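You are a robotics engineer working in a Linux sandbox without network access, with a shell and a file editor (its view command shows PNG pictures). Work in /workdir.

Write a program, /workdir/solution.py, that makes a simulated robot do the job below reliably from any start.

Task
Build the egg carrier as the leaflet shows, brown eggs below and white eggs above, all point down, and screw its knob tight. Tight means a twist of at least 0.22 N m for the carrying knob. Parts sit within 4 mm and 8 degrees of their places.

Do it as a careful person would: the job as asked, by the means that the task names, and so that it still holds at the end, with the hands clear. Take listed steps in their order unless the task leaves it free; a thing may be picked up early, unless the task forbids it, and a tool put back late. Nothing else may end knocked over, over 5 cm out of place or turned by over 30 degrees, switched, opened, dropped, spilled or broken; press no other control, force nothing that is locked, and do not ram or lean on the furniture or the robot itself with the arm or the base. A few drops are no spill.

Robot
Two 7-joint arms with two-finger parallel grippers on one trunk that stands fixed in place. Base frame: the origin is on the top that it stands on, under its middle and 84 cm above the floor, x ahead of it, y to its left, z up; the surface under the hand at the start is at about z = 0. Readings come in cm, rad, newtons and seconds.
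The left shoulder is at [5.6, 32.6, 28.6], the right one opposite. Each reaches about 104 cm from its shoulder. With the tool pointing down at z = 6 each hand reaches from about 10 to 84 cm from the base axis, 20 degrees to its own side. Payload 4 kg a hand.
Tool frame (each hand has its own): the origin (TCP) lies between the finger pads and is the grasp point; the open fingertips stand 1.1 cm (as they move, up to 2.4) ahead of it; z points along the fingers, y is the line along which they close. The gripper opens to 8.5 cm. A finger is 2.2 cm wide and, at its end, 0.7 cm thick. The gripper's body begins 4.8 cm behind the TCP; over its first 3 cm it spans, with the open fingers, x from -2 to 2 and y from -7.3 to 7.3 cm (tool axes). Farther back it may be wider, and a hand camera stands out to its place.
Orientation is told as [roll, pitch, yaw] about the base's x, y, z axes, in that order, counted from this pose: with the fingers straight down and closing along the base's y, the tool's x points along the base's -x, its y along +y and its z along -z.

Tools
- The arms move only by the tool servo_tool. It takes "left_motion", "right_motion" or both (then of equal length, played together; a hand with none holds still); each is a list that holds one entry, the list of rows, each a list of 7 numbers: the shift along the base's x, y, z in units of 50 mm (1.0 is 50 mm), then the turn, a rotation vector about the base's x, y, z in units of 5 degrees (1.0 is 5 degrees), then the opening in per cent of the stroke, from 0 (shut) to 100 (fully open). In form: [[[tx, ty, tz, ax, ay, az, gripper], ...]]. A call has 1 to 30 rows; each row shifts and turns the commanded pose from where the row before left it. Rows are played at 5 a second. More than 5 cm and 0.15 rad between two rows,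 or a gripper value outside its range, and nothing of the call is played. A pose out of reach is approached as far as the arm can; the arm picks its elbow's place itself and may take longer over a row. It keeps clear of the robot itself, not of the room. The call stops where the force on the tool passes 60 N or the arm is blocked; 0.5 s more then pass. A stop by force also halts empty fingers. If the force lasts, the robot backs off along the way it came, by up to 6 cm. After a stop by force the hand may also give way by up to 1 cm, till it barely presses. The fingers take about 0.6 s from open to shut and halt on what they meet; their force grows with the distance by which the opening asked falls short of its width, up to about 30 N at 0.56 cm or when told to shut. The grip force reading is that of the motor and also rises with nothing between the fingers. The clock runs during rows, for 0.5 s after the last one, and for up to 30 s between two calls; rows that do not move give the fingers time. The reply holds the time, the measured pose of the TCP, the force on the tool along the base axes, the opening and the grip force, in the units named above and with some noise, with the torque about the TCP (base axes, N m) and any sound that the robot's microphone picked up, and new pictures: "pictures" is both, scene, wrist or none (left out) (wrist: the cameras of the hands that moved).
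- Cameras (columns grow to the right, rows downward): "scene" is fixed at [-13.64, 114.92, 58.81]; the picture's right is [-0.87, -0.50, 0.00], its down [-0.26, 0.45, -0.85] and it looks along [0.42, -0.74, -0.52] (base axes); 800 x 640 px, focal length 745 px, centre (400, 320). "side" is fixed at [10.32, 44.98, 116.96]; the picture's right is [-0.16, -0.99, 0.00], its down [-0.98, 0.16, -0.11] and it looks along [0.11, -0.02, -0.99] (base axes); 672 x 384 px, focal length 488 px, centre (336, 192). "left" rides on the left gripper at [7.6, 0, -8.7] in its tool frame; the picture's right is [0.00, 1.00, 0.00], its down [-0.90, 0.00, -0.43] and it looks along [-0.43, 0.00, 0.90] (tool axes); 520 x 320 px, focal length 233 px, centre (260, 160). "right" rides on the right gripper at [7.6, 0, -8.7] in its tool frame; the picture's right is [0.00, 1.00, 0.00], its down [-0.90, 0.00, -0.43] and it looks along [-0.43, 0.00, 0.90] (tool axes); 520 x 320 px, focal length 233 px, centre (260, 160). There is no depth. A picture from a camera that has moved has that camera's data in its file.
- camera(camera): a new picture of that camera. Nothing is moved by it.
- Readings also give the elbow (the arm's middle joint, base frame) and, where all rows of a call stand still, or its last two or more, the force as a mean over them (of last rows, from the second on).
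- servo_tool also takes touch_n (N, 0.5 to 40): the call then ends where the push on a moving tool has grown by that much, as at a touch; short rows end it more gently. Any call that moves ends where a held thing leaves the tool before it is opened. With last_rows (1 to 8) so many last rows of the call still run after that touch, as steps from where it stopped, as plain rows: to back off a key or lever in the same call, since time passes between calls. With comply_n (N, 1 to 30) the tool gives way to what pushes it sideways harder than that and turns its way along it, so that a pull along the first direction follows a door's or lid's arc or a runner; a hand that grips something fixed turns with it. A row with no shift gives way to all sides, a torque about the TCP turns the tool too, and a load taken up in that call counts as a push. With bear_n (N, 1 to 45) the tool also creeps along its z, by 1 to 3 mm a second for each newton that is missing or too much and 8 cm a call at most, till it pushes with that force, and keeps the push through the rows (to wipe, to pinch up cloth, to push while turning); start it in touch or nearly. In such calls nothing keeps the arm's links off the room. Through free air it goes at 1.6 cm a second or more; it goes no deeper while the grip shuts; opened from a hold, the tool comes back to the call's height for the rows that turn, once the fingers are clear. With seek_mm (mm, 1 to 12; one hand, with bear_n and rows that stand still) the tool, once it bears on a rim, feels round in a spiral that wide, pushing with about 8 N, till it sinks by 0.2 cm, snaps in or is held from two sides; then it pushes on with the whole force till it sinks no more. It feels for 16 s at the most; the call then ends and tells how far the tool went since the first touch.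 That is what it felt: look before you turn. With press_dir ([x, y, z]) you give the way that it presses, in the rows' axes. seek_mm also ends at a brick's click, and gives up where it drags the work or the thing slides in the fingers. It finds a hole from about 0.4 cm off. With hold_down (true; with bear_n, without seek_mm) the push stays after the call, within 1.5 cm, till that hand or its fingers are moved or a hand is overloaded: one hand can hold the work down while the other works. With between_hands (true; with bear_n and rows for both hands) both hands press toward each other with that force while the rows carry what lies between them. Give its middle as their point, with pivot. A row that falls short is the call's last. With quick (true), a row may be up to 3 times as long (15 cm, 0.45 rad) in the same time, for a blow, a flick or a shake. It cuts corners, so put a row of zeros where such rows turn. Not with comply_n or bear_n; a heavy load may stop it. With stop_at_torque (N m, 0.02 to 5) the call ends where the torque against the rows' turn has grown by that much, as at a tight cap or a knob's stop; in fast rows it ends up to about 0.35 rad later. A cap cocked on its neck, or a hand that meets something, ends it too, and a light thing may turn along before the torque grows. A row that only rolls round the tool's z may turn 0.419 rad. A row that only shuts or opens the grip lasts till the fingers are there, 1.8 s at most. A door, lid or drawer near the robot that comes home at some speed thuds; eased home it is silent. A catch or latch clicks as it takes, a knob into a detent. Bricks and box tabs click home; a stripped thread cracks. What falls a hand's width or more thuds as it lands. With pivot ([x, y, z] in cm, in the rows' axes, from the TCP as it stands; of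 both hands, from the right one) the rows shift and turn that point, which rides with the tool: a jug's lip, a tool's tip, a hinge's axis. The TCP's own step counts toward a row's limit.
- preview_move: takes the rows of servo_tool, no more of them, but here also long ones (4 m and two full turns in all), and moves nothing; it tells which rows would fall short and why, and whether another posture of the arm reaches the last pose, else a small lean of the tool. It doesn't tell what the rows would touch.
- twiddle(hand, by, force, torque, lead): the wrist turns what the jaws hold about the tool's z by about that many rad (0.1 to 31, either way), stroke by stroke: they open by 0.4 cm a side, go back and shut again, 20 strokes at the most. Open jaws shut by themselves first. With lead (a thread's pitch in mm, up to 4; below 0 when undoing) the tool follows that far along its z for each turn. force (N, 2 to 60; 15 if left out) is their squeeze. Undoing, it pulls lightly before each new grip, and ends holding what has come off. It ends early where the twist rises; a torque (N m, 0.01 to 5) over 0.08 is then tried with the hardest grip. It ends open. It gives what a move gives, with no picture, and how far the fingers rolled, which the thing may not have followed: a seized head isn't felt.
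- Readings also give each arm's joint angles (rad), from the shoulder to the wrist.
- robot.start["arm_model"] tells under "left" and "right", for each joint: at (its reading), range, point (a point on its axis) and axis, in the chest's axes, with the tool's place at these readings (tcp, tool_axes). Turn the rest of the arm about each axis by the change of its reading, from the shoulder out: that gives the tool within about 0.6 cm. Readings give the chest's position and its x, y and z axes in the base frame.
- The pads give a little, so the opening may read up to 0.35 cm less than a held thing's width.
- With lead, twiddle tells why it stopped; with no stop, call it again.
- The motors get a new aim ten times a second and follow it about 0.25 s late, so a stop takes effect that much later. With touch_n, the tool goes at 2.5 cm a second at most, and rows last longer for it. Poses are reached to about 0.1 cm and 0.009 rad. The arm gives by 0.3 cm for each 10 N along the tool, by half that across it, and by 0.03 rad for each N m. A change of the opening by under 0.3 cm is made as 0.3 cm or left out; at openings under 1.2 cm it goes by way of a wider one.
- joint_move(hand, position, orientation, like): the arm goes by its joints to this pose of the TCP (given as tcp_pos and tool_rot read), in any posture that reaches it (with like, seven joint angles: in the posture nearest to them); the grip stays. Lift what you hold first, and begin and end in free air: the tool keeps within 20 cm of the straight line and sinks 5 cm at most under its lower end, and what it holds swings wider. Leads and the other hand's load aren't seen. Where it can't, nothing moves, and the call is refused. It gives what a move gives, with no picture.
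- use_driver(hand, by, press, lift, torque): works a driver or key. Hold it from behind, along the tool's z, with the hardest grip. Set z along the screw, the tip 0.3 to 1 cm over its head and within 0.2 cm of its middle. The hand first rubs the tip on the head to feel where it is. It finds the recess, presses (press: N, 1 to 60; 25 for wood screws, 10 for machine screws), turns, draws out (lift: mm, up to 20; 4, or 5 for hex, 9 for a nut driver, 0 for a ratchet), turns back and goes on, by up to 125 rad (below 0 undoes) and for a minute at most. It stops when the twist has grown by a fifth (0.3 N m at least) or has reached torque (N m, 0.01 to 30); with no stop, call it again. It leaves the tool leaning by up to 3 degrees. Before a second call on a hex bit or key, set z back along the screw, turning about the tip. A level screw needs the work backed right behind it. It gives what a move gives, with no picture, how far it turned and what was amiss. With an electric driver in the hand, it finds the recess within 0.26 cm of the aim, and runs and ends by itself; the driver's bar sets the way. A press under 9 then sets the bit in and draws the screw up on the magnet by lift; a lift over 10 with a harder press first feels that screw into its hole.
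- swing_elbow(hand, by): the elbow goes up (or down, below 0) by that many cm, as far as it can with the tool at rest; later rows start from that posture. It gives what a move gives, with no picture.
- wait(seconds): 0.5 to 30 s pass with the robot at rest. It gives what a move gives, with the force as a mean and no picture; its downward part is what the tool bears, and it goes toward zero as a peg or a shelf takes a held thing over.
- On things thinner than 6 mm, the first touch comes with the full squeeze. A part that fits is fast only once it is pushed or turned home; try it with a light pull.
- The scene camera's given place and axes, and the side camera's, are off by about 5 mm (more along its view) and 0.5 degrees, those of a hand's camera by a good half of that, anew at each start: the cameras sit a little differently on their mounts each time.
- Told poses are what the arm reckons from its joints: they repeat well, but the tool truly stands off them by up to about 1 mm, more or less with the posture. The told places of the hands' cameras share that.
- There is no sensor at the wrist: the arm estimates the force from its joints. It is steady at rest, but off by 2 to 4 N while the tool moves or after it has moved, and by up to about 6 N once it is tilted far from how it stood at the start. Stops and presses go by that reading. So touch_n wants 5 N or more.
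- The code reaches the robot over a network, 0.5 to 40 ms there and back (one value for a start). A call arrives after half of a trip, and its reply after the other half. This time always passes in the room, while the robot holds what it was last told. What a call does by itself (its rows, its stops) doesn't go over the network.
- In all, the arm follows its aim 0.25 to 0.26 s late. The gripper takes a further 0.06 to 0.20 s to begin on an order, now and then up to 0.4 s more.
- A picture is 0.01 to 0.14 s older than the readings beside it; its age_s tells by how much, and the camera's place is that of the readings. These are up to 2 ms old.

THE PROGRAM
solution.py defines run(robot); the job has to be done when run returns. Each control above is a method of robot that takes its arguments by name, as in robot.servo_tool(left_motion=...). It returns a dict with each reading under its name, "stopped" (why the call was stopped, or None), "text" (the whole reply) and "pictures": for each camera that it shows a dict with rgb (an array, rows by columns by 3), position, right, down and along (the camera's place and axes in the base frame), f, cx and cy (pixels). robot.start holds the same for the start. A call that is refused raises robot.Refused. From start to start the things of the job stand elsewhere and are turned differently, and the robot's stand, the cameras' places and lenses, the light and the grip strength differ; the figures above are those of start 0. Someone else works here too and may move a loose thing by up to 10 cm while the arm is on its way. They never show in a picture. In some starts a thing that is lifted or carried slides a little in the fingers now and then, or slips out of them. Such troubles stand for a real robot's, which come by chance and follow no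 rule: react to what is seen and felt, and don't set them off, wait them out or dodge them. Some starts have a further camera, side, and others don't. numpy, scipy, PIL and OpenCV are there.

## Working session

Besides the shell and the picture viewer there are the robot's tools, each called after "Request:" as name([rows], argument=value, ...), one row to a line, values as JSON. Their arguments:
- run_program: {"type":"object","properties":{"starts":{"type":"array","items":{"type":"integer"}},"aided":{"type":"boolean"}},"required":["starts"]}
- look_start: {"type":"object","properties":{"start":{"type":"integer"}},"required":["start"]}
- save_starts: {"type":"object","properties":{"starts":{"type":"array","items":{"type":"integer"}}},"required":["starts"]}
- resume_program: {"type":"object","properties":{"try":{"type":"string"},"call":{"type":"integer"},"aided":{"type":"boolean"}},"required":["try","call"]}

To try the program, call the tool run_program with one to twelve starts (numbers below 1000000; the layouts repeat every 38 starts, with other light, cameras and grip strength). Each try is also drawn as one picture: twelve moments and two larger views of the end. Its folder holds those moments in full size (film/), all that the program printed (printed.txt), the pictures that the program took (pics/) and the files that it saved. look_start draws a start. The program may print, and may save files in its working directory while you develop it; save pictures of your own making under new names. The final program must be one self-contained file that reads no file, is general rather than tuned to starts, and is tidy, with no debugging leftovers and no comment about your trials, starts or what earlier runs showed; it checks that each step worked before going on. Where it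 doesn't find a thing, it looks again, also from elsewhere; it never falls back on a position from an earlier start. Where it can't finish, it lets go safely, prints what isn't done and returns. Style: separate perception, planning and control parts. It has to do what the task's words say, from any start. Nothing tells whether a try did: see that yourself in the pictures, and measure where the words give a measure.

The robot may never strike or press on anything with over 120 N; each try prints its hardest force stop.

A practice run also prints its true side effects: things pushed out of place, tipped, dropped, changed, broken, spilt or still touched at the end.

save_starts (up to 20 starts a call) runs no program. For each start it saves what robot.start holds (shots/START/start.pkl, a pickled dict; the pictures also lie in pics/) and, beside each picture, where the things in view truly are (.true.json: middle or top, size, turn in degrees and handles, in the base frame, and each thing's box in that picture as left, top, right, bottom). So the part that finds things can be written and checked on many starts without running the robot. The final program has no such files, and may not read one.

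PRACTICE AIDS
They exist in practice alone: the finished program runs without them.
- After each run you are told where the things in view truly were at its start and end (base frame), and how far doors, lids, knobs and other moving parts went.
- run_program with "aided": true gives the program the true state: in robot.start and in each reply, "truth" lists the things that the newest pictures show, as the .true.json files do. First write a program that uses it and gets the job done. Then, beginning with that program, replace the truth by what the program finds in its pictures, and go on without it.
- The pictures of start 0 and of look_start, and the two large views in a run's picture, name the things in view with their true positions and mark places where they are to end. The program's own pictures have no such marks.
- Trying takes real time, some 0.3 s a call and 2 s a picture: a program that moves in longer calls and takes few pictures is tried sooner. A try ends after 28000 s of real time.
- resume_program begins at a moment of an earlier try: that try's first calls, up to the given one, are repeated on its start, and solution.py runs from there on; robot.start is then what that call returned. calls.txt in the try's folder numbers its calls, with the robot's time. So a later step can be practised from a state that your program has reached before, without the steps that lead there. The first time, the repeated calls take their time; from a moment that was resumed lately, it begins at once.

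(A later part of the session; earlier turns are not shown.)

```bash
cd /workdir && cat src/a_head.py src/a_log.py src/b_parts.py
```

```text
"""Builds the egg carrier of the leaflet with the left arm and its hand camera.

The file has five parts: models (parts, robot, kitchen), perception, planning,
control, and the job itself.  Lengths are in cm, in the robot's base frame.
"""
import re
from contextlib import suppress
from dataclasses import dataclass, field, replace
from functools import cache, cached_property
from itertools import groupby, islice

import cv2
import numpy as np
from scipy.spatial.transform import Rotation

X, Y, UP = np.eye(3)
TOOL_DOWN = np.diag([-1.0, 1.0, -1.0])


def unit(v):
    v = np.asarray(v, float)
    return v / np.maximum(np.linalg.norm(v, axis=-1, keepdims=True), 1e-12)


def length(v):
    return np.sqrt((np.asarray(v, float) ** 2).sum(-1))


def turn(rotvec):
    return Rotation.from_rotvec(rotvec).as_matrix()


def turn_between(a, b):
    """Rotation vector(s) that take the orientation a to the orientation b."""
    return Rotation.from_matrix(b @ np.swapaxes(a, -1, -2)).as_rotvec()


def spin(degrees):
    """Rotation(s) about the vertical."""
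    return turn(np.multiply.outer(np.radians(degrees), UP))


def upright_to(axis):
    """The least rotation that takes the vertical to this axis."""
    normal = np.cross(UP, axis)
    if length(normal) < 1e-9:
        return np.eye(3) if axis[2] > 0 else turn(np.pi * X)
    return turn(unit(normal) * np.arctan2(length(normal), axis[2]))


def angle(a, b):
    """Angle between two directions, in degrees."""
    return np.degrees(np.arccos(np.clip((unit(a) * unit(b)).sum(-1), -1, 1)))


def tool_axes(heading, tilt):
    """Tool orientation(s): turned by heading about the vertical, and tilted about the
    closing line so that the camera sinks (tilt > 0) or rises (tilt < 0).  In degrees."""
    return spin(heading) @ turn(np.multiply.outer(-np.radians(tilt), Y)) @ TOOL_DOWN


def grid(*values):
    """All combinations of the values, as one flat array for each."""
    return [axis.ravel().astype(float) for axis in np.meshgrid(*values, indexing="ij")]


def circle(radius, z=0.0, n=48, centre=(0.0, 0.0)):
    a = np.arange(n) * 2 * np.pi / n
    return np.stack([centre[0] + radius * np.cos(a), centre[1] + radius * np.sin(a), np.full(n, z)], 1)
import time  # DEV
np.set_printoptions(precision=2, suppress=True, linewidth=200)  # DEV
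CLOCK, TRUTH = [0.0, 0, 0], []  # DEV
def log(*a): print(f'[{CLOCK[1]} p{CLOCK[2]} t{CLOCK[0]:.0f} c{time.process_time():.0f}]', *[round(float(x), 2) if isinstance(x, (float, np.floating)) else x for x in a], file=open('log.txt', 'a'))  # DEV
def tell(part):  # DEV
    near = [t for t in TRUTH if part.kind.split()[-1] in t['name'] and length(part.p - t['centre']) < 3]  # DEV
    t = min(near, key=lambda t: length(part.p - t['centre']), default=None)  # DEV
    yaw = f" yaw {np.degrees(np.arctan2(part.R[1, 0], part.R[0, 0])) % 60:.1f}" if part.shape.hole_ring else ''  # DEV
    return f"{part.kind} {part.p} lean {part.lean:.1f}{yaw}" + (f" (err {part.p - t['centre']} true {t['tilt']}" + (f" yaw {t['yaw'] % 60:.1f})" if yaw else ')') if t else '')  # DEV
import json  # DEV
RESUME = None  # DEV
def checkpoint(job):  # DEV
    w, rig, dump = job.world, job.rig, lambda ps: [(p.kind, p.p.tolist(), p.R.tolist()) for p in ps]  # DEV
    readings = {f'{a.side}_{k}': v for a in (rig.arm, rig.idle) for k, v in (('joint angles', a.q.tolist()), ('tcp_pos', a.p.tolist()), ('gripper_width', a.width), ('torque', [0, 0, 0]), ('tool_rot', Rotation.from_matrix(a.R @ TOOL_DOWN).as_euler('xyz').tolist()))}  # DEV
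    print(json.dumps(dict(call=CLOCK[1], fixed=dump([w.tray, w.stand]), loose=dump(w.loose), built=dump(w.built), mount=rig.arm.mount.tolist(), arm_model=rig.robot.start['arm_model'], chest=rig.robot.start['chest position'], readings=dict(readings, time_s=CLOCK[0])), default=lambda a: a.tolist()), file=open('states.txt', 'a'))  # DEV
def restore(job):  # DEV
    load = lambda key: [Part(k, np.array(p), np.array(R)) for k, p, R in RESUME[key]]  # DEV
    job.rig.world = w = World(load('fixed')[0]); w.stand, w.loose, w.built = load('fixed')[1], load('loose'), load('built')  # DEV
    job.rig.arm.mount[:] = RESUME['mount']; CLOCK[1] = RESUME['call']; RESUME['step'] = 0  # DEV
def resumed_past(job, kind):  # DEV
    RESUME['step'] += 6 if kind.endswith('egg') else 1  # DEV
    return RESUME['step'] <= len(RESUME['built'])  # DEV
PRESS = ['']  # DEV
def extras(reply):  # DEV
    lines = [l for l in reply.get('text', '').split('\n') if l and not l.startswith(('left', 'right', 'time_s', 'chest', 'stopped', 'stops so', 'fingers rolled', 'strokes'))]  # DEV
    press = [l for l in lines if l.startswith('hardest')]  # DEV
    if press and press[0] != PRESS[0]: PRESS[0] = press[0]; log('  !!PRESS', press[0])  # DEV
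    if [l for l in lines if l not in press]: log('  !!TEXT', ' '.join(l for l in lines if l not in press)[:200])  # DEV
# =============================================================================
# Models: the parts and the kitchen
# =============================================================================

@dataclass(frozen=True, eq=False)
class Solid:
    """A box, drum or egg-like ellipsoid, with the berth that the robot gives it."""
    form: str
    p: np.ndarray
    half: tuple
    R: np.ndarray = field(default_factory=lambda: np.eye(3))
    berth: float = 0.0

    def distance(self, points):
        local, half = (points - self.p) @ self.R, np.array(self.half)
        if self.form == "egg":
            scaled = length(local / half)
            return scaled * (scaled - 1) / np.maximum(length(local / half ** 2), 1e-9)
        if self.form == "drum":
            out = np.stack([length(local[..., :2]) - half[0], np.abs(local[..., 2]) - half[2]], -1)
        else:
            out = np.abs(local) - half
        return length(np.maximum(out, 0)) + np.minimum(out.max(-1), 0)

    def chord(self, points, eye):
        """How much of the line from each point to the eye runs inside."""
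        start, way = (points - self.p) @ self.R / self.half, (eye - points) @ self.R / self.half
        enter, leave = 0.0, 1.0
        for axes in {"box": ([0], [1], [2]), "drum": ([0, 1], [2]), "egg": ([0, 1, 2],)}[self.form]:
            a = (way[..., axes] ** 2).sum(-1) + 1e-12
            b = (start[..., axes] * way[..., axes]).sum(-1)
            root = np.sqrt(np.maximum(b * b - a * ((start[..., axes] ** 2).sum(-1) - 1), 0))
            enter, leave = np.maximum(enter, (-b - root) / a), np.minimum(leave, (root - b) / a)
        return np.maximum(leave - enter, 0) * length(eye - points)


def box(low, high, berth=0.0):
    low, high = np.array(low, float), np.array(high, float)
    return Solid("box", (low + high) / 2, tuple((high - low) / 2), berth=berth)


def bar(a, b, radius, berth=0.0):
    a, b = np.array(a, float), np.array(b, float)
    return Solid("drum", (a + b) / 2, (radius, radius, length(b - a) / 2), upright_to(unit(b - a)), berth)


@dataclass(frozen=True)
class Shape:
    """A round part: its profile (radius, height above its middle) from the underside round to
    the top, the width and the stretch of its axis at which it is gripped, and the ring of six
    holes that it may have."""
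    profile: tuple
    grip: tuple = ()
    hole_ring: float = 0.0
    hole_radius: float = 0.0

    @cached_property
    def drums(self):
        """Radius, bottom and top of the drums that enclose it."""
        return [(max(r, s), a, b) for (r, a), (s, b) in zip(self.profile, self.profile[1:]) if b > a]

    @cached_property
    def radius(self):
        return max(r for r, _ in self.profile)

    @cached_property
    def half_height(self):
        return -min(z for _, z in self.profile)


def egg_shape(radius=2.14, half=2.85, taper=0.105):
    t = np.linspace(0, np.pi, 61)
    return Shape(tuple(zip(radius * np.sin(t) * (1 - taper * np.cos(t)), -half * np.cos(t))), (2 * radius, 0.3, 0.3))


def bored(*outside):
    """The profile of a part that slides on the post."""
    low, high = outside[0][1], outside[-1][1]
    return (BORE, low + 0.3), (BORE, low), *outside, (BORE, high), (BORE, high - 0.3)


BORE, POST_RADIUS, POST_LENGTH = 0.5, 0.45, 18.4
SHAPES = {
    "brown egg": egg_shape(),
    "white egg": egg_shape(),
    "short spacer": Shape(bored((1.0, -1.0), (1.0, 1.0)), (2.0, -1.0, 1.0)),
    "long spacer": Shape(bored((1.0, -2.1), (1.0, 2.1)), (2.0, -2.1, 2.1)),
    "plate": Shape(bored((7.8, -1.1), (7.8, -0.75), (1.1, -0.75), (1.1, 1.1)), (2.2, -0.75, 1.1), 5.3, 1.85),
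    "lid": Shape(bored((5.8, -1.1), (5.8, -0.75), (1.1, -0.75), (1.1, 1.1)), (2.2, -0.75, 1.1), 3.6, 0.8),
    "knob": Shape(((0.45, -1.5), (0.45, -1.8), (0.95, -1.8), (0.95, -0.3), (1.8, 0.0), (1.8, 1.4), (1.4, 1.8), (0, 1.8)),
                  (3.6, 0.0, 1.4)),
    "stand": Shape(((0, -0.6), (6.0, -0.6), (6.0, 0.6), (POST_RADIUS, 0.6), (POST_RADIUS, 17.2),
                    (0.4, 17.2), (0.4, 0.6 + POST_LENGTH), (0, 0.6 + POST_LENGTH))),
    "tray": Shape(((0, -1.0), (15.3, -1.0))),
}
TRAY_HALF = (12.2, 9.2, 1.0)
TRAY_HOLES = np.array([(x, y, 1.0) for x in (-9, -3, 3, 9) for y in (-6, 0, 6)], float)
EGG_WAIST = 0.3         # the widest ring lies this far above an egg's middle
EGG_SEAT = 1.2          # an egg's middle above the hole that it sits in
EGG_LYING = 80          # degrees by which a lying egg leans
KNOB_THREAD = 0.74      # the knob is screwed down by this much
MAT_TOP = 1.4
LOW_LAYER = 7.5         # no loose part reaches higher
HOLES_HEADING = 90      # the leaflet has a hole of each plate and of the lid in this direction
BILL = ["short spacer", "plate", *["brown egg"] * 6, "long spacer", "plate", *["white egg"] * 6,
        "long spacer", "lid", "knob"]       # in the order of the leaflet's steps


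@dataclass(eq=False)
class Part:
    """A thing of the job; the third column of R is its axis, up when it is the right way up."""
    kind: str
    p: np.ndarray
    R: np.ndarray = field(default_factory=lambda: np.eye(3))

    @property
    def shape(self):
        return SHAPES[self.kind]

    @property
    def axis(self):
        return self.R[:, 2]

    @property
    def lean(self):
        return angle(self.axis, UP)

    @property
    def is_egg(self):
        return self.kind.endswith("egg")

    @property
    def is_spacer(self):
        return self.kind.endswith("spacer")

    @property
    def hole_turn(self):
        """By how many degrees its holes stand off the leaflet's direction."""
        return (np.degrees(np.arctan2(self.R[1, 0], self.R[0, 0])) - HOLES_HEADING + 30) % 60 - 30

    def at(self, local):
        return self.p + np.asarray(local, float) @ self.R.T

    def moved(self, p, R):
        """This part, given in the frame p, R, as seen from the base."""
        return Part(self.kind, p + R @ self.p, R @ self.R)

    def seen_from(self, p, R):
        return Part(self.kind, (self.p - p) @ R, R.T @ self.R)

    def shifted(self, by):
        return Part(self.kind, self.p + by, self.R)

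    def turned(self, R, pivot):
        return Part(self.kind, pivot + R @ (self.p - pivot), R @ self.R)

    def take_pose(self, other):
        self.p, self.R = other.p, other.R

    def holes(self):
        if self.kind == "tray":
            return self.at(TRAY_HOLES)
        return self.at(circle(self.shape.hole_ring, self.shape.drums[0][2], 6))

    def drop(self):
        """How far its lowest point lies under its middle."""
        r, z = np.array(self.shape.profile).T
        return np.max(r * length(self.axis[:2]) - z * self.axis[2])

    def solids(self, berth=0.0):
        if self.is_egg:
            half = self.shape.radius, self.shape.radius, self.shape.half_height - 0.05
            return [Solid("egg", self.at(0.12 * UP), half, self.R, berth)]
        if self.kind == "tray":
            return [Solid("box", self.p, TRAY_HALF, self.R, berth)]
        return [Solid("drum", self.at((a + b) / 2 * UP), (r, r, (b - a) / 2), self.R, berth)
                for r, a, b in self.shape.drums]

    def balls(self):
        """Balls (x, y, z, radius) that outline the part."""
        if self.is_egg:
            local = [(0, 0, EGG_WAIST, self.shape.radius), (0, 0, 1.0, 1.85), (0, 0, -0.6, 1.9), (0, 0, -1.35, 1.5)]
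        else:
            local = [(x, y, z, 0.0) for r, a, b in self.shape.drums for z in np.linspace(a, b, 1 + round(b - a))
                     for x, y, _ in circle(r, n=max(8, round(5 * r)))]
            local += [(x, y, z, 0.3) for r, a, _ in self.shape.drums for ring in np.arange(2.0, r - 0.5, 1.6)
                      for x, y, z in circle(ring, a + 0.3, round(3.5 * ring))]
        local = np.array(local, float)
        return np.hstack([self.at(local[:, :3]), local[:, 3:]])


class Kitchen:
    """The fixed furnishing round the mat.  The robot stands somewhere along the counter, so
    all of it is laid out from the place of the egg tray, which the cameras give."""

    def __init__(self, tray):
        self.origin = tray.p * (1, 1, 0) - (6.0, 19.3, 0)
        self.mat = self._box((-9.0, -57.5, 0), (21.0, 29.5, MAT_TOP))
        self.counter = self._box((-35, -170, -10), (45, 31.5, 0))
        slope = turn(np.radians(28) * Y)
        self.leaflet = Solid("box", self.origin + (31.4, -19.8, 13.5), (0.5, 21.0, 15.6), slope, 0.15)
        self.behind_leaflet = [self._box((25.5, -41, 0), (45, 1, 3))]
        self.pegs = [self._post(16.4, y, 0.35, 2.5, 0.15) for y in (-22.5, -16.5, -10.5)]
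        self.clutter = [
            self._post(34.3, 11.8, 5.95, 17.5, 0.15),          # canister
            self._post(26.0, -52.0, 3.7, 24.0, 0.6),           # washing-up liquid
            self._post(33.0, -46.5, 4.8, 29.5, 0.6),           # spray bottle
            self._post(23.5, -65.0, 6.0, 16.5, 0.6),           # jug
            self._box((-8.5, -99, 0), (19.5, -71, 11.5), 0.6),  # pan
            self._box((20, -130, 0), (45, -68, 22), 1.0),      # colander and tubs
            self._box((30, -68, 0), (45, -50, 32), 1.0),       # bottles
        ]
        self.walls = [
            self._box((13.7, -10.5, 46.5), (45, 46, 140), 1.6),   # shelf with the dish rack
            self._box((15.5, -115, 45.5), (45, -10, 140), 1.6),   # spice shelves
            self._box((28, -13, 36), (45, -7, 47), 1.0),          # shelf brackets
            self._box((44, -200, -10), (60, 200, 140), 1.5),      # back wall
            self._box((19.5, 44.5, -84), (45, 160, 140), 1.5),    # side wall
        ]

    def _box(self, low, high, berth=0.0):
        return box(self.origin + low, self.origin + high, berth)

    def _post(self, x, y, radius, height, berth):
        return bar(self.origin + (x, y, 0), self.origin + (x, y, height), radius, berth)

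    def solids(self):
        return [self.mat, self.counter, self.leaflet] + self.pegs + self.clutter + self.walls


class Obstacles:
    """Distances to a set of solids."""

    def __init__(self, solids):
        self.solids = list(solids)
        middles = np.array([s.p for s in self.solids]).reshape(-1, 3)
        spans = np.array([np.abs(s.R) @ s.half + s.berth for s in self.solids]).reshape(-1, 3)
        self.low, self.high = middles - spans, middles + spans

    def clearance(self, centres, radii, limit=3.0):
        """The least gap, up to the limit, of each of n groups of balls (n, m, 3)."""
        gaps = np.full(len(centres), limit)
        if not len(centres):
            return gaps
        reach = np.broadcast_to(radii, centres.shape[1:2]) + limit
        low, high = (centres - reach[:, None]).min(1), (centres + reach[:, None]).max(1)
        near = ((low[:, None] < self.high) & (high[:, None] > self.low)).all(2)
        for k in np.flatnonzero(near.any(0)):
            rows, solid = near[:, k], self.solids[k]
            gaps[rows] = np.minimum(gaps[rows], (solid.distance(centres[rows]) - radii).min(1) - solid.berth)
        return gaps

    def hide(self, points, eye):
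        """Which of the points cannot be seen from the eye."""
        hidden = np.zeros(len(points), bool)
        if len(points) and self.solids:
            middle = points.mean(0)
            way, spread = unit(eye - middle), length(points - middle).max()
            offset, size = (self.low + self.high) / 2 - middle, length(self.high - self.low) / 2 + spread
            along = np.clip(offset @ way, 0, length(eye - middle))
            for k in np.flatnonzero(length(offset - along[:, None] * way) < size):
                hidden |= self.solids[k].chord(points, eye) > 0.35
        return hidden


class World:
    """What is known of the scene: the fixtures, the loose parts and the parts built in."""

    def __init__(self, tray):
        self.tray, self.kitchen, self.stand = tray, Kitchen(tray), None
        self.loose, self.built = [], []

    def parts(self):
        return [part for part in (self.tray, self.stand, *self.built, *self.loose) if part]

    def solids(self, without=()):
        return self.kitchen.solids() + [s for part in self.parts() if part not in without for s in part.solids()]

    def room(self, *without):
        return Obstacles(self.solids(without))

    def floor(self, points, reach=0.0):
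        """Height of the highest surface that could bear a thing within the reach of these points."""
        height = np.zeros(np.shape(points)[:-1])
        for base in [self.kitchen.mat] + [part.solids()[0] for part in (self.tray, self.stand) if part]:
            level = np.asarray(points) * (1, 1, 0) + base.p[2] * UP
            height = np.where(base.distance(level) < reach, np.maximum(height, base.p[2] + base.half[2]), height)
        return height

    def holes(self):
        """The holes in which an egg can sit."""
        return np.vstack([part.holes() for part in (self.tray, *self.built) if part.kind in ("tray", "plate")])

    @property
    def post_top(self):
        return self.stand.at(self.stand.shape.profile[-1][1] * UP)[2]

    def next_on_post(self, kind):
        """The pose in which a part comes to lie on the stack."""
        stacked = [part for part in (self.stand, *self.built) if not part.is_egg]
        height = stacked[-1].p[2] + stacked[-1].shape.half_height + SHAPES[kind].half_height
        return Part(kind, self.stand.p * (1, 1, 0) + height * UP, spin(HOLES_HEADING))

    def tier(self):
        """The uppermost plate and what has been built in since."""
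        return self.built[max(k for k, part in enumerate(self.built) if part.kind == "plate"):]

    def riding_on(self, base):
        """The tray or the stand, and the parts that would move with it."""
        if base is self.stand:
            return [base] + self.built
        return [base] + [part for part in self.loose if length(base.holes() + EGG_SEAT * UP - part.p).min() < 1.0]

    def over_plate(self, part):
        return part.is_egg and any(other.kind == "plate" and length(other.p - part.p) < 6.5 for other in self.built)

    def turn_round_post(self, parts, degrees):
        for part in parts:
            part.take_pose(part.turned(spin(degrees), self.stand.p))

    def forget(self, part):
        self.loose, self.built = ([other for other in parts if other is not part] for parts in (self.loose, self.built))

    def on_post(self, part):
        return not part.is_egg and length((part.p - self.stand.p)[:2]) < 0.8 and part.lean < 15

    def in_carrier(self, part):
        return self.on_post(part) or self.over_plate(part)

    def missing(self, kind):
        return BILL.count(kind) - sum(part.kind == kind for part in self.parts())

    def spots(self, pitch, area=None):
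        """Points on the counter and the mat that the furnishing leaves free: all round the job, or
        within an area given by its middle and radius."""
        x, y = grid(np.arange(-28, 38, pitch), np.arange(-68, 32, pitch))
        points = self.kitchen.origin + np.stack([x, y, 0 * x], 1)
        if area is not None:
            points = points[length((points - area[0])[:, :2]) < area[1]]
        points[:, 2] = self.floor(points)
        furnishing = Obstacles(self.kitchen.clutter + [self.kitchen.leaflet] + self.kitchen.behind_leaflet)
        return points[furnishing.clearance(points[:, None] + UP, np.zeros(1)) > 0]
```

```bash
cd /workdir && cat src/d2_find.py && cat src/e2_grasp.py
```

```text
# =============================================================================
# Perception: finding and measuring the parts
# =============================================================================

FREE_SPREAD = np.array([0.8, 0.8, 0.3, 0.3, 0.3, 0.3])
RESTING_SPREAD = np.array([0.6, 0.6, 0.02, 0.003, 0.003, 0.3])
FAR_REACHES, NEAR_REACHES = (0.9, 0.6, 0.4, 0.25, 0.15), (0.3, 0.15, 0.1)
SEARCH_GROUPS = (      # the kinds, largest first; the pitch of the search; the support that leaves no doubt
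    (("plate", "lid"), 0.7, 0.5),
    (("brown egg", "white egg"), 0.5, 0.45),
    (("knob", "long spacer", "short spacer"), 0.4, 0.55),
)


def patch(middle, reach, pitch):
    """A level square of points."""
    x, y = grid(*[np.arange(-reach, reach + 1e-6, pitch)] * 2)
    return middle + np.stack([x, y, 0 * x], 1)


def resting_turns(kind):
    """The orientations in which a kind of part may rest, as finely as the search needs them."""
    if kind in ("tray", "stand"):
        return [np.eye(3)]
    if SHAPES[kind].hole_ring:
        return list(spin(np.arange(0, 60, 12)))
    leans = {"knob": ((90, 10), (180, 1)), "long spacer": ((90, 16), (50, 12))}.get(kind, ((90, 12),))
    turns = [spin(360 * k / n) @ turn(np.radians(lean) * Y) for lean, n in leans for k in range(n)]
    return [np.eye(3)] + [R for R in turns if kind == "knob" or R[:, 2] @ (0.01, 1, 3) > 0]


def likely_places(kind, views, room, spots, tolerance):
    """Yields the parts, resting on the spots, whose outlines the views show best within the tolerance."""
    shape = SHAPES[kind]
    size = max(shape.radius, 0.75 * shape.half_height) if shape.radius < 3 else 0.6 * shape.radius
    middles = spots + (2.2 if kind in ("tray", "stand") else min(1.5, shape.half_height)) * UP
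    seen = np.array([view.sees(middles, room) for view in views])
    hinted = kind == "tray" or np.array([view.hints(kind, middles, size) for view in views])
    keep = (seen & hinted).sum(0) >= np.maximum(0.45 * seen.sum(0), 1)
    spots, seen, turns = spots[keep], seen[:, keep], np.array(resting_turns(kind))
    centres = np.array([spots + Part(kind, UP, R).drop() * UP for R in turns])
    tallies = np.zeros((2, len(turns), len(spots), 6))
    for view, rows in zip(views, seen):
        for k, R in enumerate(turns if rows.any() else ()):
            trace = view.traces(kind, centres[k, rows], R, 0.4 + 0.16 * shape.radius)
            tallies[:, k, rows] += tally(view, kind, trace, np.clip(tolerance * np.median(trace.scale), 1, 8))
    score = all_round(tallies)
    while score.size and score.max() > 0.28:
        k, best = np.unravel_index(np.argmax(score), score.shape)
        yield Part(kind, centres[k, best], turns[k])
        alike = (np.abs(turns[:, :, 2] @ turns[k, :, 2]) > 0.75) | (shape.radius > 2)
        score[np.ix_(alike, length(spots - spots[best]) < 0.7 * shape.radius + 0.5)] = 0


def fit(part, spread, views, room, reaches):
    return adjust([part], [spread], views, [room], reaches)[0]


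def misfit(part, views, room):
    """From 0 to 1: how far the edges in the pictures lie off the part's outline."""
    traces = [(view, trace) for view in views for trace in [view.trace(part, room)] if len(trace.points)]
    if not traces:
        return 1.0
    miss, weight = np.hstack([view.edges(part.kind, trace, 2.5) for view, trace in traces])
    return 1 - np.mean(weight / (1 + (miss / 0.8) ** 2))


def settled(part, world, leeway=10):
    """The part in the resting pose next to its own, and how far it may be off that; None if none is near."""
    axis = part.axis
    if part.is_egg:
        seats = world.holes() + EGG_SEAT * UP
        seat = seats[np.argmin(length(seats - part.p))]
        if length(seat - part.p) < 1.0:
            spread = np.array([0.15, 0.15, 0.05, 0.3, 0.3, 0.3])
            upright = Part(part.kind, part.p * (1, 1, 0) + seat * UP)
            return (upright, spread * (1, 1, 1, 0.03, 0.03, 1)) if part.lean < 1.5 * leeway else (part, spread)
    if min(part.lean, 180 - part.lean) < leeway:
        axis = UP * np.sign(axis[2])
    elif not part.is_egg:
        if abs(part.lean - 90) > leeway:
            return None
        axis = unit(axis * (1, 1, 0))
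    rested = Part(part.kind, part.p.copy(), upright_to(axis) @ upright_to(part.axis).T @ part.R)
    levels = [world.floor(part.p, reach) + rested.drop() for reach in (-0.5, 0, part.shape.radius)]
    rested.p[2] = min(levels, key=lambda level: abs(level - part.p[2]))
    if abs(rested.p[2] - part.p[2]) > min(0.06 * leeway, 0.6):
        return None
    rolls = part.is_egg and abs(axis[2]) < 1
    return rested, np.array([0.6, 0.6, 0.08, 0.2, 0.2, 0.2]) if rolls else RESTING_SPREAD


def measure(part, views, room, world, reaches=FAR_REACHES):
    """The pose, near the given one, that fits the views best; a resting pose if it fits nearly as well as any."""
    free = fit(part, FREE_SPREAD, views, room, reaches)
    if part.is_egg and free.lean > 30:
        ends = free, Part(part.kind, free.p, free.R @ upright_to(-UP))
        free = part = min((fit(egg, FREE_SPREAD, views, room, reaches) for egg in ends), key=lambda egg: misfit(egg, views, room))
    rests = [fit(*rest, views, room, rounds) for start, rounds in ((part, reaches), (free, NEAR_REACHES))
             for rest in [settled(start, world, 18)] if rest]
    return min([free] + rests, key=lambda pose: misfit(pose, views, room) + 0.06 * (pose is free))


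def overlap(a, b):
    """How deep two parts reach into each other."""
    balls = np.vstack([a.balls(), [*a.p, 0.5]])
    return -Obstacles(b.solids()).clearance(balls[None, :, :3], balls[:, 3])[0]


def detect(group, views, world, area=None, lenience=0.0):
    """Looks for the group's missing parts in the views, on the spots of the area (a middle and a
    radius), and adds them to the world.  Returns the finds that remain in doubt, the likeliest first."""
    kinds, pitch, sure = group
    room, spots, doubts = world.room(), world.spots(pitch, area), []
    spots = spots[room.clearance(spots[:, None] + 1.3 * UP, np.zeros(1)) > 0.5]

    def apart(part):
        return all(overlap(part, other) < 0.5 for other in world.parts() if other is not world.tray)

    for kind in kinds:
        places = spots.copy()
        if kind.endswith("egg"):
            places = np.vstack([spots[spots[:, 2] <= MAT_TOP], world.holes() + (EGG_SEAT - SHAPES[kind].half_height) * UP])
        elif SHAPES[kind].hole_ring:
            places[:, 2] = world.floor(spots, 3.0)
        guesses = filter(apart, likely_places(kind, views, room, places, 0.6 * pitch))
        for _ in range(world.missing(kind) + 6):
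            guess = world.missing(kind) and next(guesses, None)
            if guess:
                part = measure(guess, views, world.room(), world)
                score = support(part, views, world.room())
                if score > sure + 0.1 and apart(part):
                    world.loose.append(part)
                else:
                    doubts.append((score, part))
    remaining = []
    for score, part in sorted(doubts, key=lambda doubt: -doubt[0]):
        if world.missing(part.kind) and apart(part) and score > 0.3:
            (world.loose if support(part, views, world.room()) > sure - lenience else remaining).append(part)
    return [part for part in remaining if world.missing(part.kind) and apart(part)]


def best_place(kind, views, room, spots):
    """The tray or the stand on one of the spots, or None."""
    spread = RESTING_SPREAD * (3, 3, 1, 1, 1, 0.01)
    found = [fit(guess, spread, views, room, FAR_REACHES) for guess in islice(likely_places(kind, views, room, spots, 0.5), 3)]
    return max(found, key=lambda part: support(part, views, room), default=None)


def find_tray(view):
    """The egg tray, which is the largest orange thing in a picture of the counter, or None."""
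    orange = cv2.morphologyEx(view.colour("tray").astype(np.uint8), cv2.MORPH_OPEN, np.ones((5, 5), np.uint8))
    if orange.sum() < 500:
        return None
    ray = view.axes @ [*(np.median(np.argwhere(orange), 0)[::-1] - view.centre) / view.f, 1]
    middle = view.eye + ray * (MAT_TOP + TRAY_HALF[2] - view.eye[2]) / ray[2]
    return best_place("tray", [view], Obstacles([]), patch(middle - TRAY_HALF[2] * UP, 11, 0.7))


def calibrate(world, views, reaches):
    """Fits the cameras' mounts and all parts at once, with the parts that rest on something kept on it."""
    parts = [part for part in world.parts() if part not in world.built]
    fixed = RESTING_SPREAD * (1, 1, 1, 0.3, 0.3, 0.03)
    starts = [settled(part, world, 5) or (part, FREE_SPREAD) if part in world.loose else (part, fixed) for part in parts]
    mounts = list({id(view.mount): view.mount for view in views}.values())
    fitted = adjust(*zip(*starts), views, [world.room(part) for part in parts], reaches, mounts)
    for part, pose in zip(parts, fitted):
        part.take_pose(pose)
    world.kitchen = Kitchen(world.tray)
# =============================================================================
# Planning: grasps
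# =============================================================================

RISE = 7.0              # the hand comes straight down from this far over a grasp
OVER_POST = 1.5         # and a part that goes on the post from this far over its top
STEEPEST = 70.0         # the most that the tool leans from the vertical, in degrees


@dataclass
class Grips:
    """Ways to hold a part, in the part's frame: tool orientations R (t, 3, 3) and, for each of them,
    tool positions p (t, n, 3) with their costs (t, n).  The fingers then stand the width apart."""
    R: np.ndarray
    p: np.ndarray
    cost: np.ndarray
    width: float

    @staticmethod
    def of(held, width):
        """The one grip by which a part, given in the tool frame, is held."""
        return Grips(held.R.T[None], -(held.p @ held.R)[None, None], np.zeros((1, 1)), width)

    def only(self, allowed):
        return replace(self, cost=np.where(allowed, self.cost, np.inf))


@cache
def square_grips(kind):
    """Grips that close squarely across the part's axis; they differ in tilt and in where the pads lie."""
    width, low, high = SHAPES[kind].grip
    holed, span = SHAPES[kind].hole_ring, 90 if kind.endswith("spacer") else 180
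    tilt, phase = grid(np.arange(-60, 61, 7.5) if holed else np.arange(-span, span, 7.5), (0, 15, 30, 45) if holed else (0,))
    R = tool_axes(phase, tilt)
    if low == high:
        aside, height = grid((-0.45, -0.2, 0, 0.2, 0.45), (low, low + 0.25))
    else:
        fine = kind == "short spacer"
        aside, height = grid(np.linspace(-0.66, 0.66, 9 if fine else 5), np.arange(high + 0.1, max(low, -0.2), -0.165 if fine else -0.33))
    middle = aside[:, None] * (spin(phase) @ X)[:, None] + height[:, None] * UP
    p = middle - (finger_tip(width) - 0.9) * R[:, None, :, 2]
    x, _, z = np.moveaxis((np.linspace(low, high, 24)[:, None] * UP - p[:, :, None]) @ R[:, None], -1, 0)
    inside = np.minimum(1.1 - np.abs(x), finger_tip(width) - z)
    hold = 2 * inside.max(-1) if low == high else (high - low) * (inside > 0.05).mean(-1)
    return Grips(R, p, np.where(hold > 0.95, 1.5 / np.maximum(hold, 0.95), np.inf), width)


@cache
def skew_grips(kind, skew):
    """Grips on an egg that close askew to its axis by so many degrees: enough to get it out of a corner."""
    shape, (side, tilt) = SHAPES[kind], grid((-1, 1), np.arange(-180, 180, 10))
    width = 2 * np.hypot(shape.radius * np.cos(np.radians(skew)), shape.half_height * np.sin(np.radians(skew)))
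    R = turn(np.radians(skew * side)[:, None] * X) @ tool_axes(0 * tilt, tilt)
    p = 0.15 * UP - (finger_tip(width) - np.array([[1.2], [0.85]])) * R[:, None, :, 2]
    return Grips(R, p, np.tile([1.5, 2.0], (len(R), 1)) + skew / 90, width)


def twins(part, pitch):
    """The orientations in which a part looks the same as in its own, so many degrees apart if it is round."""
    if part.shape.hole_ring:
        return part.R @ spin(np.arange(0, 360, 60))
    level = spin(np.degrees(np.arctan2(part.axis[1], part.axis[0]))) @ turn(np.radians(part.lean) * Y)
    turns = (level if part.lean > 15 else upright_to(part.axis)) @ spin(np.arange(0, 360, pitch))
    return np.vstack([turns, turns @ upright_to(-UP)]) if part.is_spacer else turns


@dataclass
class Grasp:
    """A tool pose at a part, with the posture from which the hand comes down to it, so far above."""
    p: np.ndarray
    R: np.ndarray
    q: np.ndarray
    rise: float
    width: float
    opening: float

    def following(self, start, end, with_holes=False):
        """This grasp moved along with a part from one pose to another.  A turn about the part's own
        axis counts only where its holes are to be followed."""
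        Q = end.R @ start.R.T if with_holes else start.R @ upright_to(end.axis @ start.R) @ start.R.T
        return replace(self, p=end.p + Q @ (self.p - start.p), R=Q @ self.R)

    def near(self, other):
        return length(self.p - other.p) < 0.35 and length(turn_between(self.R, other.R)) < 0.07


def crowding(gap, ample):
    """The cost of a gap that is less than ample."""
    share = gap / ample
    return 0.6 / np.maximum(share, 0.12) - 0.6 + 12 * np.maximum(0.12 - share, 0)


class Reach:
    """What it costs an arm to hold a part in one pose, for each grip and each twin of the pose.  The
    hand, opened by the play, has to clear the space on its way down and up.  A plan keeps a reserve
    of room, which the grip that the hand really has may use up."""

    def __init__(self, space, now, part, grips, play, rise):
        self.chain, self.width, self.rise = space.chain, grips.width, rise
        self.reserve = 1.0 if grips.cost.size > 1 else 0.0
        self.opening = grips.width + play
        frames = twins(part, 15 if self.reserve else 5)
        self.R = frames @ grips.R[:, None]
        self.p = part.p + np.einsum("sij,tnj->tnsi", frames, grips.p)
        lean = angle(self.R[..., 2], -UP)
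        steepness = (lean / 70) ** 2 + np.maximum(lean - 55, 0) / 10
        self.costs = grips.cost[..., None] + np.where(lean < STEEPEST + 10 * (1 - self.reserve), steepness, np.inf)[:, None]
        self.q = np.zeros((*lean.shape, 7))
        self._rate_hand(space)
        self._rate_arm(space, now)

    def _rate_hand(self, space):
        pads = finger_pads(self.opening) + (0, 0, finger_tip(self.width) - finger_tip(self.opening), 0)
        body = hand_balls(self.opening)
        for balls, least, ample, lifts in ((pads, 0.1, 0.6, (0, 0.45, 1.3, 2.6)), (body[:44], 0.12, 1.0, (0, 1.5, 4)),
                                           (body[44:], 0.45, 2.0, (0, 3.5, self.rise))):
            gap, least = np.full(self.costs.shape, ample), least - 0.25 * (1 - self.reserve)
            for lift in lifts:
                t, n, s = index = np.nonzero(np.isfinite(self.costs) & (gap > least))
                gap[index] = np.minimum(gap[index], space.hand_gap(self.p[index] + lift * UP, self.R[t, s], balls, ample))
            self.costs += np.where(gap > least, crowding(gap, ample), np.inf)

    def _rate_arm(self, space, now):
        t, s = np.nonzero(np.isfinite(self.costs).any(1))
        p, R = self.p[t, self.costs[t, :, s].argmin(1), s], self.R[t, s]
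        index, q = self.chain.postures(p + self.rise * UP, R, swivels=(-95, -75, -50, -25, 0, 25, 50, 75, 95), slack=0.06)
        best = np.full(self.q.shape[:2], np.inf)
        if len(q):
            _, gap, slack = space.follow(q, [(p[index] + share * self.rise * UP, R[index]) for share in (0.5, 0.0)])
            possible = (gap > 0.1 + 0.4 * self.reserve) & (slack > 0.04 + 0.05 * self.reserve)
            cost = (0.3 * joint_distance(q, now) + 0.5 * awkwardness(self.chain, q) + crowding(gap, 3.0)
                    + 8 * np.maximum(0.25 - slack, 0) + np.where(possible, 0, np.inf))
            order = np.argsort(-cost)
            best[t[index[order]], s[index[order]]] = cost[order]
            self.q[t[index[order]], s[index[order]]] = q[order]
        self.costs += best[:, None]

    @property
    def cost(self):
        """The cost of each grip."""
        return self.costs.min(2)

    def grasps(self, extra=0.0, count=4):
        """The cheapest grasps, each with another orientation; extra is a further cost for each grip."""
        costs = self.costs + np.asarray(extra)[..., None]
        for t, s in np.transpose(np.unravel_index(np.argsort(costs.min(1), axis=None)[:count], self.q.shape[:2])):
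            n = np.argmin(costs[t, :, s])
            if np.isfinite(costs[t, n, s]):
                p, R = self.p[t, n, s], self.R[t, s]
                (q,), _ = self.chain.track(self.q[t, s][None], p + self.rise * UP, R)
                yield Grasp(p, R, q, self.rise, self.width, self.opening)


class Planner:
    """Plans how an arm, now in a given posture, gets a part to a goal: at once, or by way of
    stages where it sets the part down to take it anew.  fixtures are the solids beyond the world's."""

    GOOD_ENOUGH, STAGE_COST = 7.5, 2.0

    def __init__(self, world, chain, now, fixtures, part):
        self.world, self.chain, self.now, self.part = world, chain, now, part
        self.solids = world.solids([part]) + fixtures

    def reach(self, pose, grips, placing):
        space = Space(self.chain, self.solids + ([] if placing else pose.solids()))
        play = (0.55 if placing else 0.9) if pose.is_egg else (0.8 if placing else 1.3)
        bottom = pose.p[2] - pose.drop()
        rise = max(RISE, LOW_LAYER + 1 - bottom)
        if self.world.on_post(pose):
            rise = max(self.world.post_top + OVER_POST - bottom, 0 if placing else 4.5)
        return Reach(space, self.now, pose, grips, play, rise)

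    def in_place(self):
        """The grasps by which the part can be held where it is."""
        return list(self.reach(self.part, square_grips(self.part.kind), False).grasps())

    def from_above(self):
        """The grasps that have the tool in line with the part's axis."""
        grips = square_grips(self.part.kind)
        in_line = (angle(grips.R[:, :, 2], -UP) < 1)[:, None] & (length(grips.p[..., :2]) < 0.01)
        return list(self.reach(self.part, grips.only(in_line), False).grasps())

    def refuge(self, grips):
        """The stage on which the part, held like that, is best set down; None if there is none."""
        costs = [(self.reach(stage, grips, True).cost.min() + stage.lean / 30, stage) for stage in self.stages()]
        cost, stage = min(costs, key=lambda pair: pair[0])
        return stage if np.isfinite(cost) else None

    def transfer(self, goal):
        """The grasps to try on the part, and the pose to which it then goes; no grasps if there is no way."""
        grips = square_grips(goal.kind)
        final = self.reach(goal, grips, True).cost
        start = self.reach(self.part, grips.only(np.isfinite(final)), False)
        options = [((start.cost + final).min(), start, final, goal)]
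        if options[0][0] > self.GOOD_ENOUGH and np.isfinite(final).any():
            stages = self.stages()
            costs = np.array([self.reach(stage, grips, False).cost for stage in stages])
            onward = (costs + final).min((1, 2)) + self.STAGE_COST
            onward = np.minimum(onward, ((costs[:, None] + costs).min((2, 3)) + onward).min(1) + self.STAGE_COST)
            for skew in range(0, 91 if goal.is_egg else 1, 15):
                held = skew_grips(goal.kind, skew) if skew else grips
                start = self.reach(self.part, held, False)
                for stage, cost, rest in sorted(zip(stages, costs, onward), key=lambda stop: stop[2]):
                    if start.cost.min() + rest + 1.5 < min(option[0] for option in options) and not self._is_at(stage):
                        cost = self.reach(stage, held.only(np.isfinite(start.cost)), True).cost if skew else cost
                        options.append(((start.cost + cost).min() + rest, start, cost, stage))
        log('  options', np.array(sorted(o[0] for o in options)[:4]))  # DEV
        total, start, extra, target = min(options, key=lambda option: option[0])
        return list(start.grasps(extra)) if np.isfinite(total) else [], target

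    def _is_at(self, pose):
        apart = angle(pose.axis, self.part.axis)
        return length(pose.p - self.part.p) < 3 and (apart < 25 or (pose.is_spacer and apart > 155))

    def free_spots(self):
        """A few free spots on the mat, well apart; the best is the freest that is within easy reach."""
        world = self.world
        spots = world.spots(1.5)
        spots = spots[world.floor(spots) == MAT_TOP]
        edge = np.min(world.kitchen.mat.half[:2] - np.abs(spots - world.kitchen.mat.p)[:, :2], 1)
        things = Obstacles([solid for solid in self.solids if solid.p[2] + solid.half[2] > MAT_TOP + 0.1])
        free = np.minimum(things.clearance(spots[:, None] + UP, np.zeros(1), 16.0), edge + 1) - self.part.shape.radius
        far, under_shelf = length((spots - self.chain.base)[:, :2]), np.maximum((spots - world.kitchen.origin)[:, 0] - 5, 0)
        merit = np.minimum(free, 5) - 0.1 * np.abs(far - 42) - 0.15 * under_shelf - 0.02 * length(spots - world.stand.p)
        chosen = []
        for k in np.argsort(-merit):
            if len(chosen) < 3 and (not chosen or free[k] > 2.5) and all(length(spots[k] - spot) > 14 for spot in chosen):
                chosen.append(spots[k])
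        return chosen

    def stages(self):
        """Poses in which the part can be set down: on the mat, or in the tray."""
        world, part, kind = self.world, self.part, self.part.kind
        turns = [] if part.is_egg else [part.R if part.lean < 3 else np.eye(3)]
        if part.is_egg or part.lean > 15 and not part.shape.hole_ring:
            leans = [90] if not part.is_egg else [EGG_LYING] + [part.lean] * int(EGG_LYING + 10 < part.lean < 125)
            turns += [spin(heading) @ turn(np.radians(lean) * Y) for lean in leans
                      for heading in range(0, 180 if part.is_spacer else 360, 60)]
        poses = [Part(kind, spot + Part(kind, spot, R).drop() * UP, R) for spot in self.free_spots() for R in turns]
        if part.is_egg:
            seats = world.tray.holes() + EGG_SEAT * UP
            others = np.array([other.p for other in world.parts() if other is not part and other is not world.tray])
            apart = np.sort(length(seats[:, None] - others), 1)
            order = np.argsort(-np.minimum(apart[:, :3], 9).sum(1))
            poses += [Part(kind, seats[k]) for k in order if apart[k, 0] > 4.5][:4]
        return poses

    def hole_order(self, plate):
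        """The plate's holes in opposite pairs, which keep it level; those hardest to reach come first,
        while they have no neighbours."""
        eggs = [Part(self.part.kind, hole + EGG_SEAT * UP) for hole in plate.holes()]
        bare, costs = self.solids, []
        for egg in eggs:
            self.solids = bare + [solid for other in eggs if other is not egg for solid in other.solids()]
            costs.append(self.reach(egg, square_grips(egg.kind), True).cost.min())
        self.solids = bare
        pairs = sorted(range(3), key=lambda k: -max(costs[k], costs[k + 3]))
        return [k for pair in pairs for k in (pair, pair + 3)]
```

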